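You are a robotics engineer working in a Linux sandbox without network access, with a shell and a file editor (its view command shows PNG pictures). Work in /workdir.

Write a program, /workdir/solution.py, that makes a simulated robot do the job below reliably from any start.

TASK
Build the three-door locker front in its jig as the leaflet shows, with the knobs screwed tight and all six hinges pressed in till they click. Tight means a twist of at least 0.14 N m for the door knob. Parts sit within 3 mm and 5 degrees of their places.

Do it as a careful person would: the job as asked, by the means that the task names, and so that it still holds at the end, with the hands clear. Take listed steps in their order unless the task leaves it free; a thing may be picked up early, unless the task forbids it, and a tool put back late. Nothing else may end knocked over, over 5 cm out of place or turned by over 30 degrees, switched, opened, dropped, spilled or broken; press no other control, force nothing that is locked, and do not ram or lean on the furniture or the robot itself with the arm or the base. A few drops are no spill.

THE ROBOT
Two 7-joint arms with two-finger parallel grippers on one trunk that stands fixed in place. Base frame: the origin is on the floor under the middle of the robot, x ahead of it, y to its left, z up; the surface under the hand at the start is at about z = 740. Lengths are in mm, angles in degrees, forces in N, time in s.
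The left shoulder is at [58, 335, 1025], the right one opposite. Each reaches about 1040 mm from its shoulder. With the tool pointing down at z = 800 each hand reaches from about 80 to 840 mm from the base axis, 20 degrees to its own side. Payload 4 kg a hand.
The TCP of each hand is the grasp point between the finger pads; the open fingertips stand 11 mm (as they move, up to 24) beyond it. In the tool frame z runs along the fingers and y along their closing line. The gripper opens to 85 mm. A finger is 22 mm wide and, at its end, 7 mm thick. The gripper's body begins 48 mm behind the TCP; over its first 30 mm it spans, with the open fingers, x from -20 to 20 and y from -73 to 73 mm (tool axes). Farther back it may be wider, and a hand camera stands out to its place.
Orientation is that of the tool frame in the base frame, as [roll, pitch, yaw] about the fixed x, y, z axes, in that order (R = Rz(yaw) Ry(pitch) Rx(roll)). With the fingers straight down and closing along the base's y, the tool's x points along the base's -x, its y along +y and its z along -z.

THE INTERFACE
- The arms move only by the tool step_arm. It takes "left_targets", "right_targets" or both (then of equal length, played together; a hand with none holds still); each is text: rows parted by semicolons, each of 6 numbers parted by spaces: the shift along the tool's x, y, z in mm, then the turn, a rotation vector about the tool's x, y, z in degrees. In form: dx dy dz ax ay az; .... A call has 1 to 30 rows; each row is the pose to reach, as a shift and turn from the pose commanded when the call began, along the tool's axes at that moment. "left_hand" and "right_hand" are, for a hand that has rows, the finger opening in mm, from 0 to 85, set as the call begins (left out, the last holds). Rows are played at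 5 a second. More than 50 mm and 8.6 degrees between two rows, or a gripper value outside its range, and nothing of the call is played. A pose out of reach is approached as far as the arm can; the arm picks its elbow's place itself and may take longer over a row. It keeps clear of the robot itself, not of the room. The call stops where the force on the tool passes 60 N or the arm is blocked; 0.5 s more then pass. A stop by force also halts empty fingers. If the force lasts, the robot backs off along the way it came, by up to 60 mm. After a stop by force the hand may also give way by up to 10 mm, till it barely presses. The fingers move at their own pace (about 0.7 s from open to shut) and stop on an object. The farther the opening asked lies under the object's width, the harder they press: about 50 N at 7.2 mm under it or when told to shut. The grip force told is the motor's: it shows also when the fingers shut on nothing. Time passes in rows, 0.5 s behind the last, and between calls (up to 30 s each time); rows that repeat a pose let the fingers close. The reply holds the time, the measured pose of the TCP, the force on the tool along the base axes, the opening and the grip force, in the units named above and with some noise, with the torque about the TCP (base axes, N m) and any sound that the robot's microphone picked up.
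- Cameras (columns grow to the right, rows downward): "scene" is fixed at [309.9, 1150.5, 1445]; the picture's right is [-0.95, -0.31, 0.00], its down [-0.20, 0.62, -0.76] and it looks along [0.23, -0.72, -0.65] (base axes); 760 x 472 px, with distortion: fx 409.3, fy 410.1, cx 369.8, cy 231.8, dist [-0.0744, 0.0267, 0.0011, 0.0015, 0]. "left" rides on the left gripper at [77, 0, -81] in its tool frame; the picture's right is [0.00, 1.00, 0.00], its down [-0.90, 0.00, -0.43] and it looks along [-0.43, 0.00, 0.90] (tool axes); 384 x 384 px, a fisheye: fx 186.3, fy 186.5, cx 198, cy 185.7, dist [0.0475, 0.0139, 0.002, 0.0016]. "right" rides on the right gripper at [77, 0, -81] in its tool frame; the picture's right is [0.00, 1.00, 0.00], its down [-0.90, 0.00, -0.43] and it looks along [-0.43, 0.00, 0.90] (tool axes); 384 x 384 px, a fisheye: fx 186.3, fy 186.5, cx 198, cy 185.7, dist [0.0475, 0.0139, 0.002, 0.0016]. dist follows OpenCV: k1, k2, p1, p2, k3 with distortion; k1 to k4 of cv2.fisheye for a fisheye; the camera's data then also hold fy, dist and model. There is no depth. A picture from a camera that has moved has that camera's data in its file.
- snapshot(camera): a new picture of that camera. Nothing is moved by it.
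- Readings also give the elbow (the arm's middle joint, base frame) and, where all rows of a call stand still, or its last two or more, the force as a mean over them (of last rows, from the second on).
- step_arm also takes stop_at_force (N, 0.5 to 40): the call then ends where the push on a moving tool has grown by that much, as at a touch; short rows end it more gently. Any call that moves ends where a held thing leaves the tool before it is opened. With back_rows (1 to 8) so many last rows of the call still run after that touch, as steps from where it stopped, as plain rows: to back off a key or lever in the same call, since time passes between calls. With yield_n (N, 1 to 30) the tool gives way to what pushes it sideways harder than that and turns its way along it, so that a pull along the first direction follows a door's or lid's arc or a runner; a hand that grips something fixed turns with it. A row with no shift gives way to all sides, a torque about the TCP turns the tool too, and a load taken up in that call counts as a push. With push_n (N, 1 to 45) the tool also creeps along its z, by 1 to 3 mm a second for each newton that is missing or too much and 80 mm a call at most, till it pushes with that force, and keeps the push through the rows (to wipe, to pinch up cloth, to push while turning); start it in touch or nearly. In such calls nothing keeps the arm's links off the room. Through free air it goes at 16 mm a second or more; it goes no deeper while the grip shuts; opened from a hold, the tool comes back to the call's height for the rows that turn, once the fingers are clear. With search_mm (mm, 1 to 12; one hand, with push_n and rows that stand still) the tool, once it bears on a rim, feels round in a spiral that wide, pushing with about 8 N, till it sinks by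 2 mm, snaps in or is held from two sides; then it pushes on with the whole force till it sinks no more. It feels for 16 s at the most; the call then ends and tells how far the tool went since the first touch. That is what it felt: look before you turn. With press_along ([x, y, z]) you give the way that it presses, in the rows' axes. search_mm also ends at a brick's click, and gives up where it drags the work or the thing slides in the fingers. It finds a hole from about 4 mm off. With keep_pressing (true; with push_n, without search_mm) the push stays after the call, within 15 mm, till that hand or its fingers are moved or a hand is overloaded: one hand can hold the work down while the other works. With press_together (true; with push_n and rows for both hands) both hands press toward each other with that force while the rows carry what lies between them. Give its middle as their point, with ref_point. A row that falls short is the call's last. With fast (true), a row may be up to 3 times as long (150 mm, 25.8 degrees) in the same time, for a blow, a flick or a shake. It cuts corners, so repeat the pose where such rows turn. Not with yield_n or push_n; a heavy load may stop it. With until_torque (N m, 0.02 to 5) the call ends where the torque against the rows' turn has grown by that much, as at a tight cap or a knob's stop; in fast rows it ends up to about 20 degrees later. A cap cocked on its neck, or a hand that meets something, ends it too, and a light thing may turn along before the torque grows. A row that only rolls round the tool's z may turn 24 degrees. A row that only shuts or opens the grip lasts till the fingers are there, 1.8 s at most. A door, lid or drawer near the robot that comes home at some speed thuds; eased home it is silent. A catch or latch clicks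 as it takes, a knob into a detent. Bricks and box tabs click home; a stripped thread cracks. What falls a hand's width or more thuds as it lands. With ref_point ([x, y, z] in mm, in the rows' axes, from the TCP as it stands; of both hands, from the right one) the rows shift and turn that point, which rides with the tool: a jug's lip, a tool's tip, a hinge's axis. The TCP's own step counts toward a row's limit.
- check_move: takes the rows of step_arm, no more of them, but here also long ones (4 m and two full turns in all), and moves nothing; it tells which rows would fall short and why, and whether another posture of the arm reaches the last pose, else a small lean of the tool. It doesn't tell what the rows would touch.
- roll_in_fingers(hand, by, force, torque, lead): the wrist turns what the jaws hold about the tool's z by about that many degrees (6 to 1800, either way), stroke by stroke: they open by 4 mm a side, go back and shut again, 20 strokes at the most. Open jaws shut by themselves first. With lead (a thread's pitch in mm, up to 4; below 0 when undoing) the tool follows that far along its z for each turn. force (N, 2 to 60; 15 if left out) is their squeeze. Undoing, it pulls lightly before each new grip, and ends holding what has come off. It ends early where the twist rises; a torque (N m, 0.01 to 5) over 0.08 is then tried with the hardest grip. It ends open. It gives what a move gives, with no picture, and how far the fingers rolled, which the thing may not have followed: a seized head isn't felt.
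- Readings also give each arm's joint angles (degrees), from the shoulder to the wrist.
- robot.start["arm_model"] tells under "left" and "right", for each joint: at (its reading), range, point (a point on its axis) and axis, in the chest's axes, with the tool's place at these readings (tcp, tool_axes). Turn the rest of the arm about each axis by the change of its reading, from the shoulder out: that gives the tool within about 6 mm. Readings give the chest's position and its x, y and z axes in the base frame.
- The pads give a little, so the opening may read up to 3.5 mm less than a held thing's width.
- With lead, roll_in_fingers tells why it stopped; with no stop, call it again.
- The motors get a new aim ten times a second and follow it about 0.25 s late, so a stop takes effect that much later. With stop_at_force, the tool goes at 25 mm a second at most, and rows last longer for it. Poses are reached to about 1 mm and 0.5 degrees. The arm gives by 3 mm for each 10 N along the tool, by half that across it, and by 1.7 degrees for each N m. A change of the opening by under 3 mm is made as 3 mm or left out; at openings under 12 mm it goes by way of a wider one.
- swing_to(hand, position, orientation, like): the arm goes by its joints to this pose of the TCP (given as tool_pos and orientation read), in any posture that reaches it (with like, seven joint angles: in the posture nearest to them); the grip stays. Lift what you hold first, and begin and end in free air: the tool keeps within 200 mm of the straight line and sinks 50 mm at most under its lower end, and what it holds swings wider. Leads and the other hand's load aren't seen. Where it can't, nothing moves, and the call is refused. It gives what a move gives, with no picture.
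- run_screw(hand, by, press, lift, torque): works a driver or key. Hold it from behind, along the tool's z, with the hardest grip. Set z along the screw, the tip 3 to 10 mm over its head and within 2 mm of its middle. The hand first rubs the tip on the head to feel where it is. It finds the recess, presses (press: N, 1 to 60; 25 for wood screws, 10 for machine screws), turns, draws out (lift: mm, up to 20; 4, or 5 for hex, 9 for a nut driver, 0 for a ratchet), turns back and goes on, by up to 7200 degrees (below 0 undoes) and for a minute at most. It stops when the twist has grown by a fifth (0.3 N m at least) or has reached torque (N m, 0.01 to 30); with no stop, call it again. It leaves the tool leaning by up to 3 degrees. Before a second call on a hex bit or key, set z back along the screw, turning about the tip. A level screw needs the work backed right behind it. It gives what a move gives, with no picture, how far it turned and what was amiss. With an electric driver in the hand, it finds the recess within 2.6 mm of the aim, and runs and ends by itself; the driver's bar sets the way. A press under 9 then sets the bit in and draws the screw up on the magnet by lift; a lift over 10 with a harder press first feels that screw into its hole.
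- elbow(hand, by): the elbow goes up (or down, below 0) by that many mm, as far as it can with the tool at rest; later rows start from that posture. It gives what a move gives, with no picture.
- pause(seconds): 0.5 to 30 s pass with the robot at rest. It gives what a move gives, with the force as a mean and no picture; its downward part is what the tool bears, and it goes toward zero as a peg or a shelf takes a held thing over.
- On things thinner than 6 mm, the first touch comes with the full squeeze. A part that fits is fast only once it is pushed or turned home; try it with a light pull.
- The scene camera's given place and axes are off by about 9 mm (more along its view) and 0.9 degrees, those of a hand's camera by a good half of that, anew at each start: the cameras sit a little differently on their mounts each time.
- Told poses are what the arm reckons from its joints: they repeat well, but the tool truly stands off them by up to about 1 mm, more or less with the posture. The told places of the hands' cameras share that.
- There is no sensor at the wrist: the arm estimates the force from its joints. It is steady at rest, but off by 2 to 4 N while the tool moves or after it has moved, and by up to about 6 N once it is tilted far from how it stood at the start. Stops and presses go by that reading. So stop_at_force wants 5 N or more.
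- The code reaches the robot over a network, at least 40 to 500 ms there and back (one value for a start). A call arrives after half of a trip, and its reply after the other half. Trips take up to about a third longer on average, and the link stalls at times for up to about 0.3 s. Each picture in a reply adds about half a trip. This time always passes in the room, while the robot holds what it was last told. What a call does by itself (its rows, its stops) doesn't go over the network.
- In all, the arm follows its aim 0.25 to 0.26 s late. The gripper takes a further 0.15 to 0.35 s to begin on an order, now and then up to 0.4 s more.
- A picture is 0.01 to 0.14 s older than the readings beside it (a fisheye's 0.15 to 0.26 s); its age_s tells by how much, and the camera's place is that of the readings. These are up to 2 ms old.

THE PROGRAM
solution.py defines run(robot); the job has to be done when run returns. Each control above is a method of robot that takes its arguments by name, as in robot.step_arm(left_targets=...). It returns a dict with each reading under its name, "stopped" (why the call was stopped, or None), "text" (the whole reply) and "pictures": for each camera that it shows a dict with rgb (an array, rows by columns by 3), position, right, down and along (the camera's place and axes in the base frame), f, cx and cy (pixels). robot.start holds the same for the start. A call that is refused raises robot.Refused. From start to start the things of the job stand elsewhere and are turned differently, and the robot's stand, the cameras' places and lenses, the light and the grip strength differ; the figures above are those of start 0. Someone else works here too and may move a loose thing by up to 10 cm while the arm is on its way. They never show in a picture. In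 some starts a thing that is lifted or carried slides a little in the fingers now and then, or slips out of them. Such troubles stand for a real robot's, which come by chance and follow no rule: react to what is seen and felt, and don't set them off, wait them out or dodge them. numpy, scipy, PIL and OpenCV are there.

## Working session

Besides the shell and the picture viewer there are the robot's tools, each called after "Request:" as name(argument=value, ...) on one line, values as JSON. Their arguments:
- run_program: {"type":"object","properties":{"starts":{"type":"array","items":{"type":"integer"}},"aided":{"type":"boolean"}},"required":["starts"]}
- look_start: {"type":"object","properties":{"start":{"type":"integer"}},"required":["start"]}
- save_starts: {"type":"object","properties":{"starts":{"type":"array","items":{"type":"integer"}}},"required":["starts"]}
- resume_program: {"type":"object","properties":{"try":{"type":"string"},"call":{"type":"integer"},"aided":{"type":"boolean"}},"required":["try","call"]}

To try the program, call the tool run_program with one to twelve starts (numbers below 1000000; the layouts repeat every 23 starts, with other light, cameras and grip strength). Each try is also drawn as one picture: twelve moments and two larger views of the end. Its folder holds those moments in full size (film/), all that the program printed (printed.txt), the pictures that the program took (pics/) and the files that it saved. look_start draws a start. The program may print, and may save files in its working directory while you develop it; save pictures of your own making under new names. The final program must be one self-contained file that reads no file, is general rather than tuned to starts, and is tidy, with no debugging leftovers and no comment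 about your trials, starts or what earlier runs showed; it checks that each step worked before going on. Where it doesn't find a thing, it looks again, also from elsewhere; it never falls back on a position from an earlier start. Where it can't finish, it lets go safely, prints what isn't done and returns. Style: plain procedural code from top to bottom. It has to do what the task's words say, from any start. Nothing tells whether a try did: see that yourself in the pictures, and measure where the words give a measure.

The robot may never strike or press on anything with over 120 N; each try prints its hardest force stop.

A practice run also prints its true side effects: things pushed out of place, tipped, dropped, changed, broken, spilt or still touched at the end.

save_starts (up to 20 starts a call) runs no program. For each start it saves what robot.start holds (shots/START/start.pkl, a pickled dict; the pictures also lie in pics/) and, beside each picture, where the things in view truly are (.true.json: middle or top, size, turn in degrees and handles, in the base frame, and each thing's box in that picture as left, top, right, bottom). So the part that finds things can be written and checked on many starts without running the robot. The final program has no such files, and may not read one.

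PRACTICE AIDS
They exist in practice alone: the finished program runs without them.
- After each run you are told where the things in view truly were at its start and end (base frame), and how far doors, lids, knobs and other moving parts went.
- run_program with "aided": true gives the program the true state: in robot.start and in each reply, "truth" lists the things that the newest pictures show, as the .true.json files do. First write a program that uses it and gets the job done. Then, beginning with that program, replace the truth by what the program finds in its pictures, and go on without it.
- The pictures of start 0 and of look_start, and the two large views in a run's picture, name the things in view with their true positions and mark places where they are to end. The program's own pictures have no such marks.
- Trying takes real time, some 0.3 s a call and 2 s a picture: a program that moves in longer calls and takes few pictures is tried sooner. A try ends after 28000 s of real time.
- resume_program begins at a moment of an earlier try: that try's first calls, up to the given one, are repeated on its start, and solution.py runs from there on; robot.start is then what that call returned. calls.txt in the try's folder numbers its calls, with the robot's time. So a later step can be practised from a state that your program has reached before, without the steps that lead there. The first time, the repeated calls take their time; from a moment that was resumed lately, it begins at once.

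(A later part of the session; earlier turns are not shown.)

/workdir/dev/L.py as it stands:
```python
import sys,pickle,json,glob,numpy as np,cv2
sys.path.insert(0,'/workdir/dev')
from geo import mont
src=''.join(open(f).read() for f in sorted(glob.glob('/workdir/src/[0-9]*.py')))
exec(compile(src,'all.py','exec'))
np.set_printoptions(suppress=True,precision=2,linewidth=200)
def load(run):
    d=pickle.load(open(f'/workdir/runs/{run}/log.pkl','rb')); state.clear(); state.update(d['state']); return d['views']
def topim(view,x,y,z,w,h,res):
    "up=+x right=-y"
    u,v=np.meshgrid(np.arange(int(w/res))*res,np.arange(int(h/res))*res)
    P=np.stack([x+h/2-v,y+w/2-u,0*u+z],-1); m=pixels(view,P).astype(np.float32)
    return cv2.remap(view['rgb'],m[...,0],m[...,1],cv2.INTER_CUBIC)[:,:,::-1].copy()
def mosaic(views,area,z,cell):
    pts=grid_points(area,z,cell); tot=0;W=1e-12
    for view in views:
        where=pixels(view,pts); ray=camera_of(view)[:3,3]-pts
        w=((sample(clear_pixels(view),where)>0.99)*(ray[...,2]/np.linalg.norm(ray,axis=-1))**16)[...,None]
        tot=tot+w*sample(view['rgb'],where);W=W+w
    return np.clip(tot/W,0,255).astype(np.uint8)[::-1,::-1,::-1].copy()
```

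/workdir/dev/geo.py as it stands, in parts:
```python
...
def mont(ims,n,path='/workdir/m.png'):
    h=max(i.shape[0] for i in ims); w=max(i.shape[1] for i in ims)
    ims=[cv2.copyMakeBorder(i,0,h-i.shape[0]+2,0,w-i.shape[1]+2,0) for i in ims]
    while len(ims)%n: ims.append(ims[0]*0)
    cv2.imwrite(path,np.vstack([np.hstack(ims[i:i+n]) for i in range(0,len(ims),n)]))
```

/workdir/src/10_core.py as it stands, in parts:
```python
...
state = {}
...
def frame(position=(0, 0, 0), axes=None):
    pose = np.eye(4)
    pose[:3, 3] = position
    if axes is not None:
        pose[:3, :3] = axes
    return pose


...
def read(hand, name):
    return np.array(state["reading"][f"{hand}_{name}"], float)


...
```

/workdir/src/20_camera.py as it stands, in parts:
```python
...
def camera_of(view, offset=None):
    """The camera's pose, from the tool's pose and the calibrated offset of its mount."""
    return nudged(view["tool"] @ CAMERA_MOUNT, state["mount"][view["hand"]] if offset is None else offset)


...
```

View /workdir/m.png

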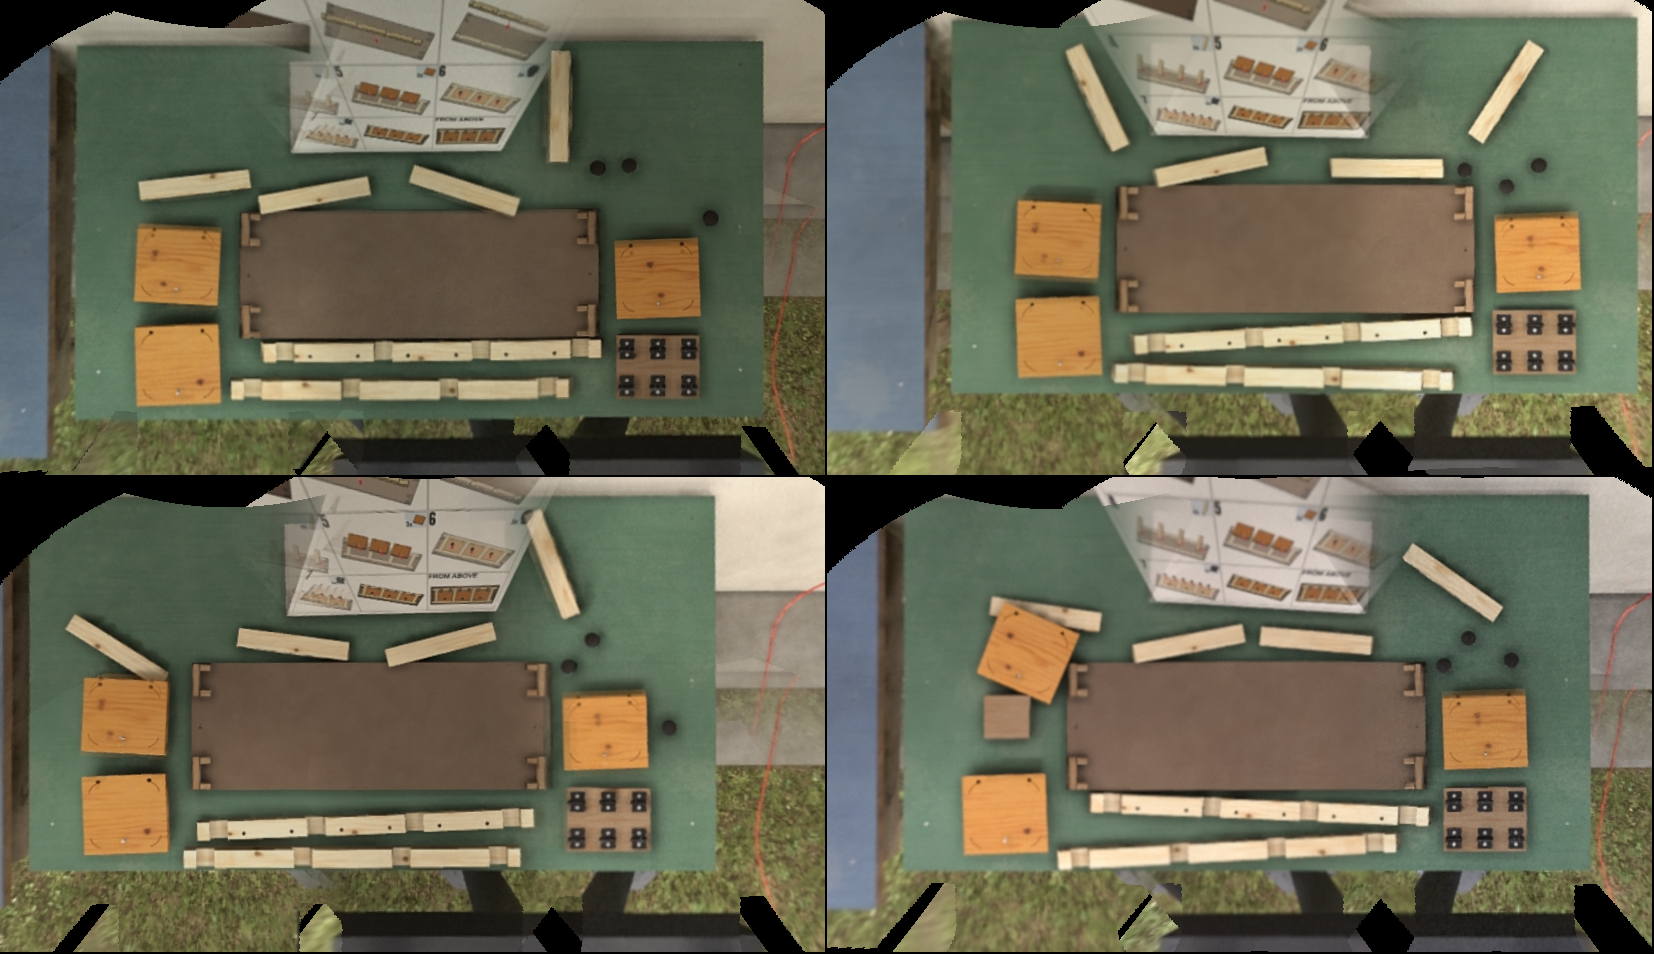

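```bash
cd /workdir; python3 - <<'E'
exec(open('/workdir/dev/L.py').read())
ims=[]
for s,(jx,jy) in ((0,(550,260)),(3,(550,260)),(7,(600,260))):
    V=load(f'010_start{s}')
    cv=[v for v in V if 'calib' in v['stack'] and v['hand']=='right']
    for v in (cv[1],cv[3],cv[6]):
        print(camera_of(v)[:3,3]-[jx,jy,0])
        ims.append(topim(v,jx+60,jy-320,766,120,160,0.33))
mont(ims,5)
E
```

```text
[  33.71 -429.21  971.35]
[  23.24 -434.17  885.74]
[   8.48 -500.25  939.79]
[  26.97 -450.15  984.49]
[  19.6  -441.23  898.82]
[  11.68 -516.52  955.54]
[  33.39 -452.06  972.03]
[  22.02 -441.18  889.63]
[  22.07 -508.89  947.22]
```

View /workdir/m.png

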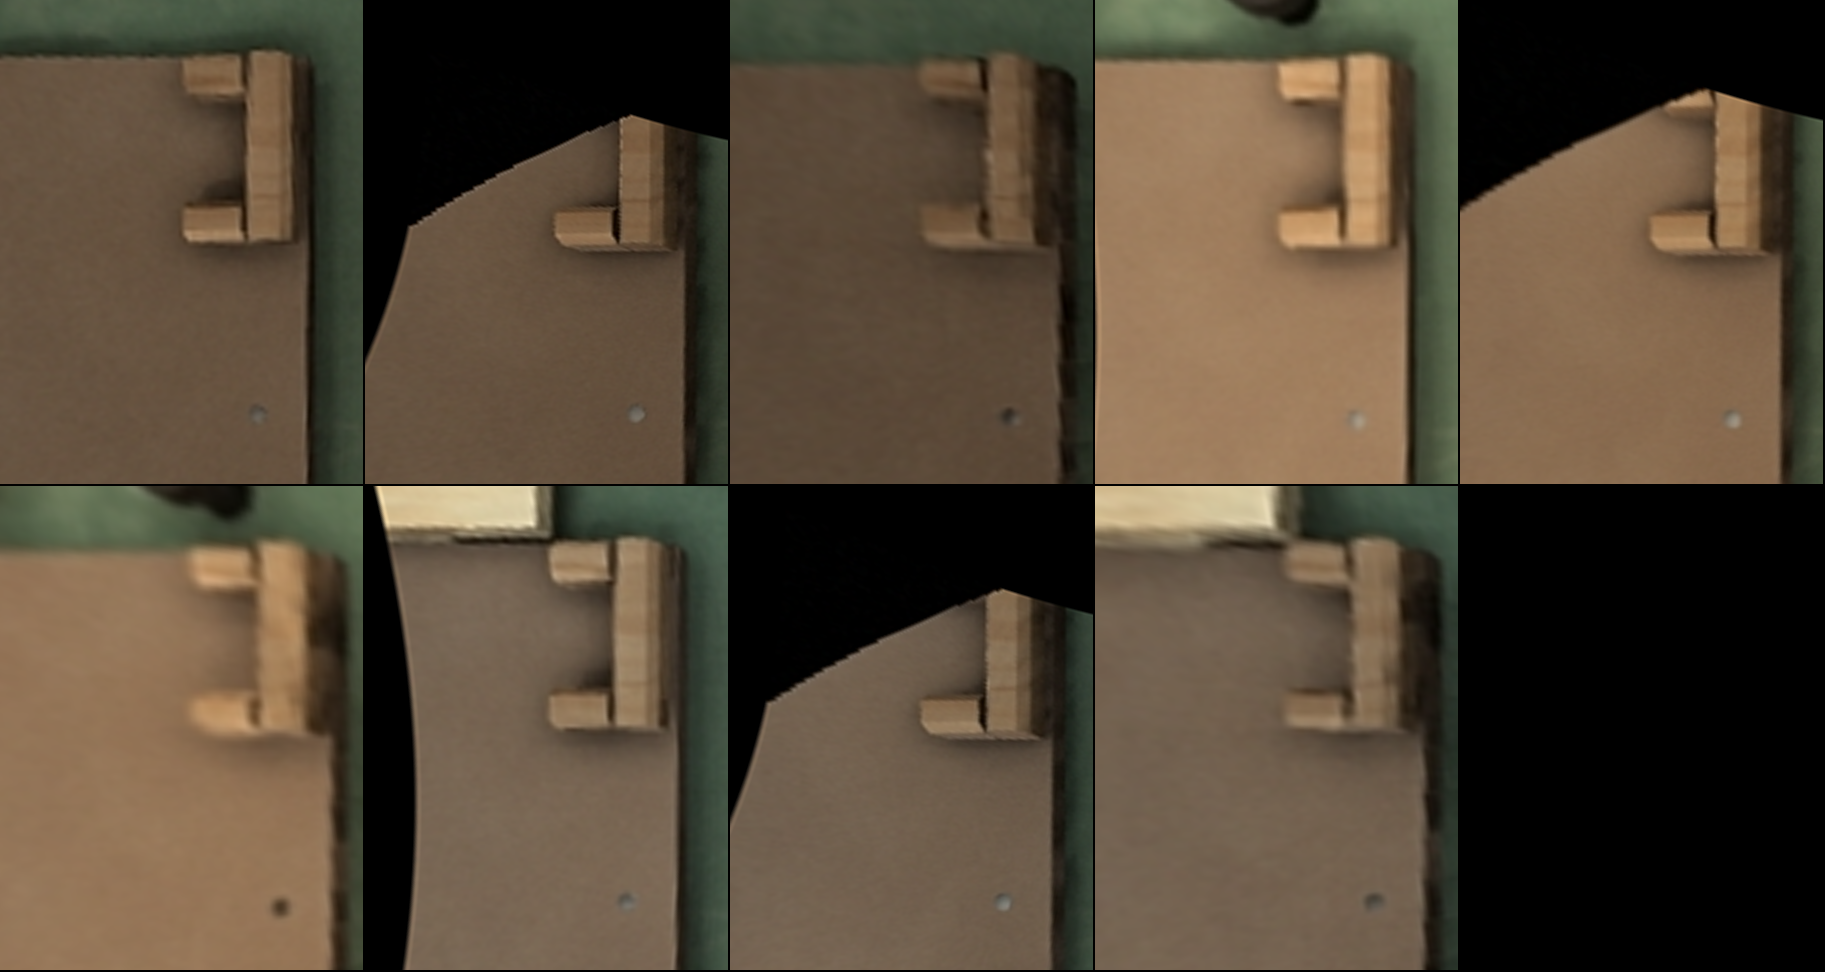

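```bash
cd /workdir; python3 - <<'E'
exec(open('/workdir/dev/L.py').read())
ims=[]
for s,(jx,jy) in ((0,(550,260)),(3,(550,260)),(7,(600,260))):
    V=load(f'010_start{s}')
    cv=[v for v in V if 'calib' in v['stack'] and v['hand']=='right']
    v=cv[1]
    ims.append(topim(v,jx-150,jy-400,758,260,180,0.4))
    ims.append(topim(cv[3],jx+170,jy-460,760,260,180,0.4))
mont(ims,2)
for f in ('007_start0','008_start0'):
    P=pickle.load(open(f'runs/{f}/pics.pkl','rb'))
    print(f,[ (i,np.round(p['position']).astype(int).tolist()) for i,p in enumerate(P)])
E
```

```text
007_start0 [(0, [534, -213, 931]), (1, [539, -209, 930]), (2, [547, -210, 980]), (3, [548, -217, 931]), (4, [596, -274, 931]), (5, [540, -225, 930]), (6, [539, -170, 1000]), (7, [362, -224, 871]), (8, [367, -217, 870]), (9, [362, -211, 870]), (10, [362, -162, 861]), (11, [323, -177, 860]), (12, [457, -74, 881]), (13, [458, -20, 870]), (14, [462, -80, 881]), (15, [457, -85, 880]), (16, [457, -138, 870]), (17, [642, -74, 881]), (18, [644, -21, 870]), (19, [649, -79, 880]), (20, [642, -85, 880]), (21, [643, -138, 871]), (22, [661, -316, 860]), (23, [662, -389, 800]), (24, [539, -316, 830]), (25, [383, 730, 932]), (26, [386, 731, 980]), (27, [388, 738, 932]), (28, [437, 794, 931]), (29, [380, 745, 932]), (30, [413, 706, 1001]), (31, [457, 601, 881]), (32, [457, 653, 872]), (33, [464, 595, 882]), (34, [457, 589, 881]), (35, [458, 536, 872]), (36, [643, 601, 882]), (37, [643, 653, 872]), (38, [650, 595, 882]), (39, [644, 589, 882]), (40, [643, 536, 872]), (41, [712, 460, 901]), (42, [719, 467, 901]), (43, [387, 528, 902]), (44, [388, 380, 902]), (45, [387, 232, 903]), (46, [388, 81, 902]), (47, [387, -60, 902])]
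008_start0 [(0, [493, -141, 886]), (1, [493, -141, 916]), (2, [493, -141, 916]), (3, [476, -217, 880]), (4, [477, -349, 882]), (5, [477, -349, 886]), (6, [739, -322, 925]), (7, [572, -218, 916]), (8, [572, -219, 900]), (9, [422, -192, 897])]
```

View /workdir/m.png

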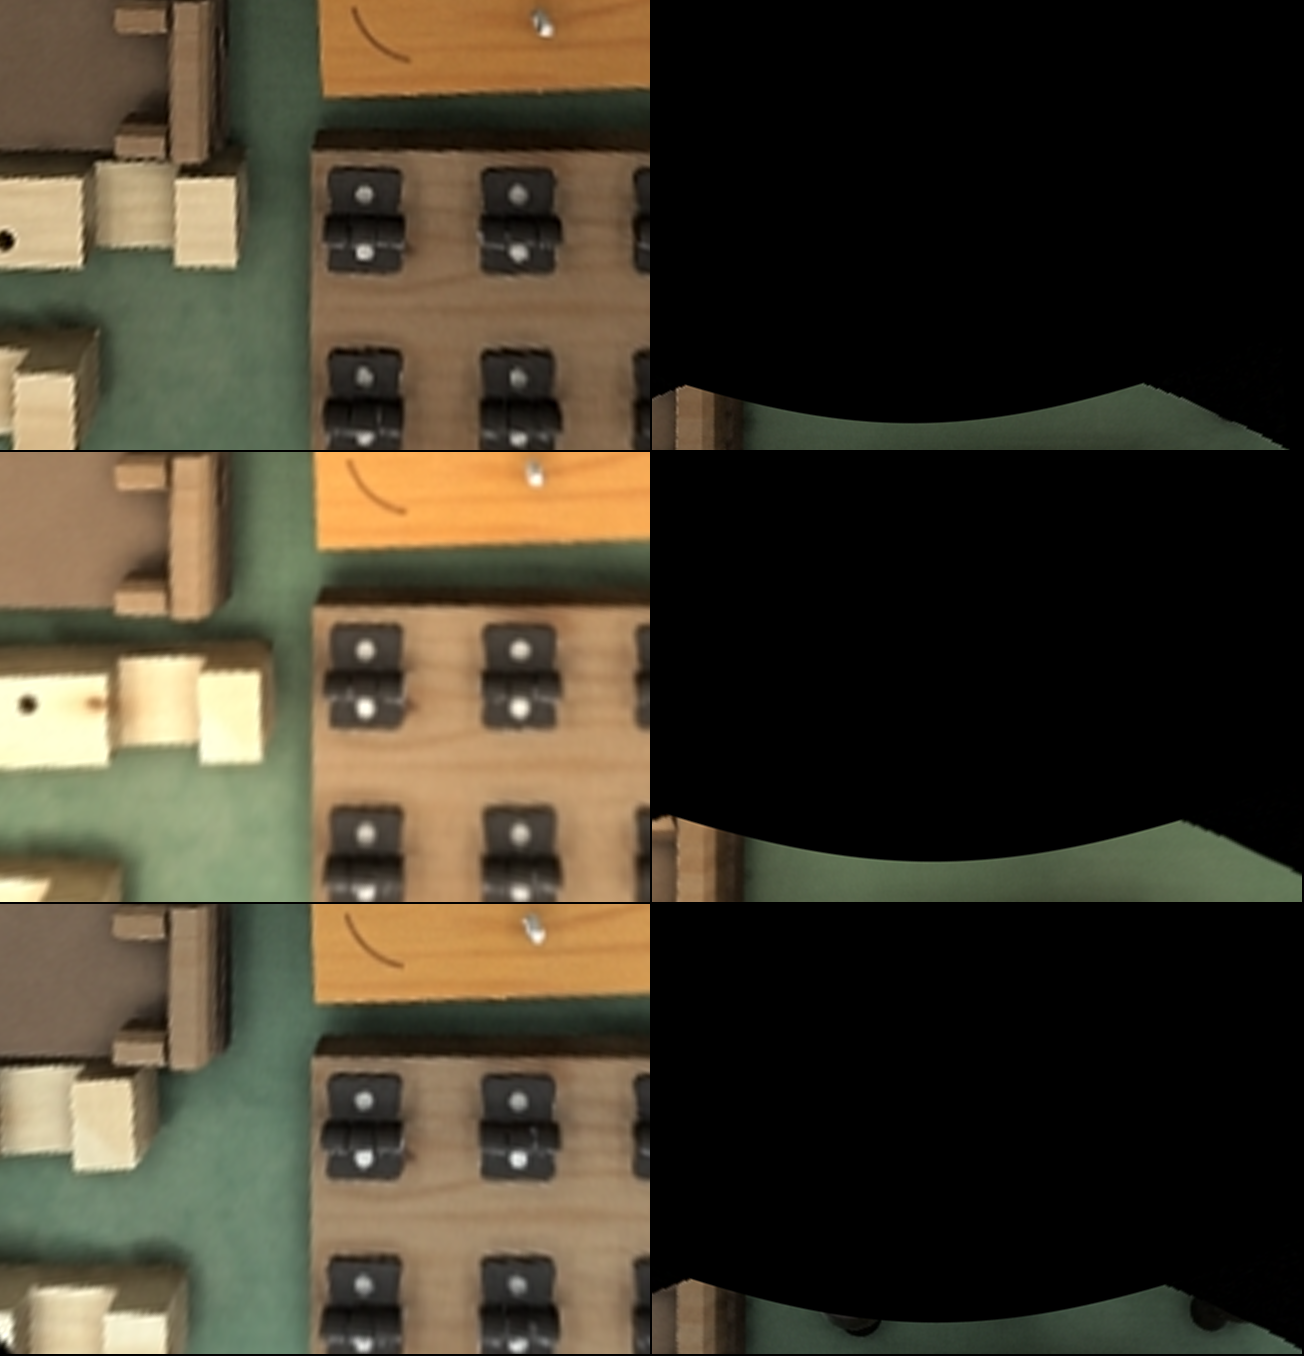

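```bash
cd /workdir; python3 - <<'E'
exec(open('/workdir/dev/L.py').read())
def old(f,m):
    P=pickle.load(open(f'runs/{f}/pics.pkl','rb'))
    for c in P:
        p,R=c['tool']; c['tool']=frame(p,R); c['opening']=85; c['hand']='left' if p[1]>-100 and c is not None else 'right'
    return P
P=old('007_start0',0)
for i,c in enumerate(P): c['hand']='right' if i<25 else 'left'
state['mount']={'right':np.array([ 6.6,-4.63,8.01,-0.27,0.32,-0.15]),'left':np.array([-3.35,0.46,-7.05,-0.95,-0.1,0.3])}
ims=[topim(P[43],397,527,758,120,60,0.15),topim(P[44],397,331,758,120,60,0.15),topim(P[41],711,468,758,260,130,0.325),topim(P[31],457,590,766,120,90,0.15),topim(P[8],362,-218,756,160,120,0.2),topim(P[22],662,-323,760,120,60,0.15)]
mont(ims,2)
E
```

```text
(no output)
```

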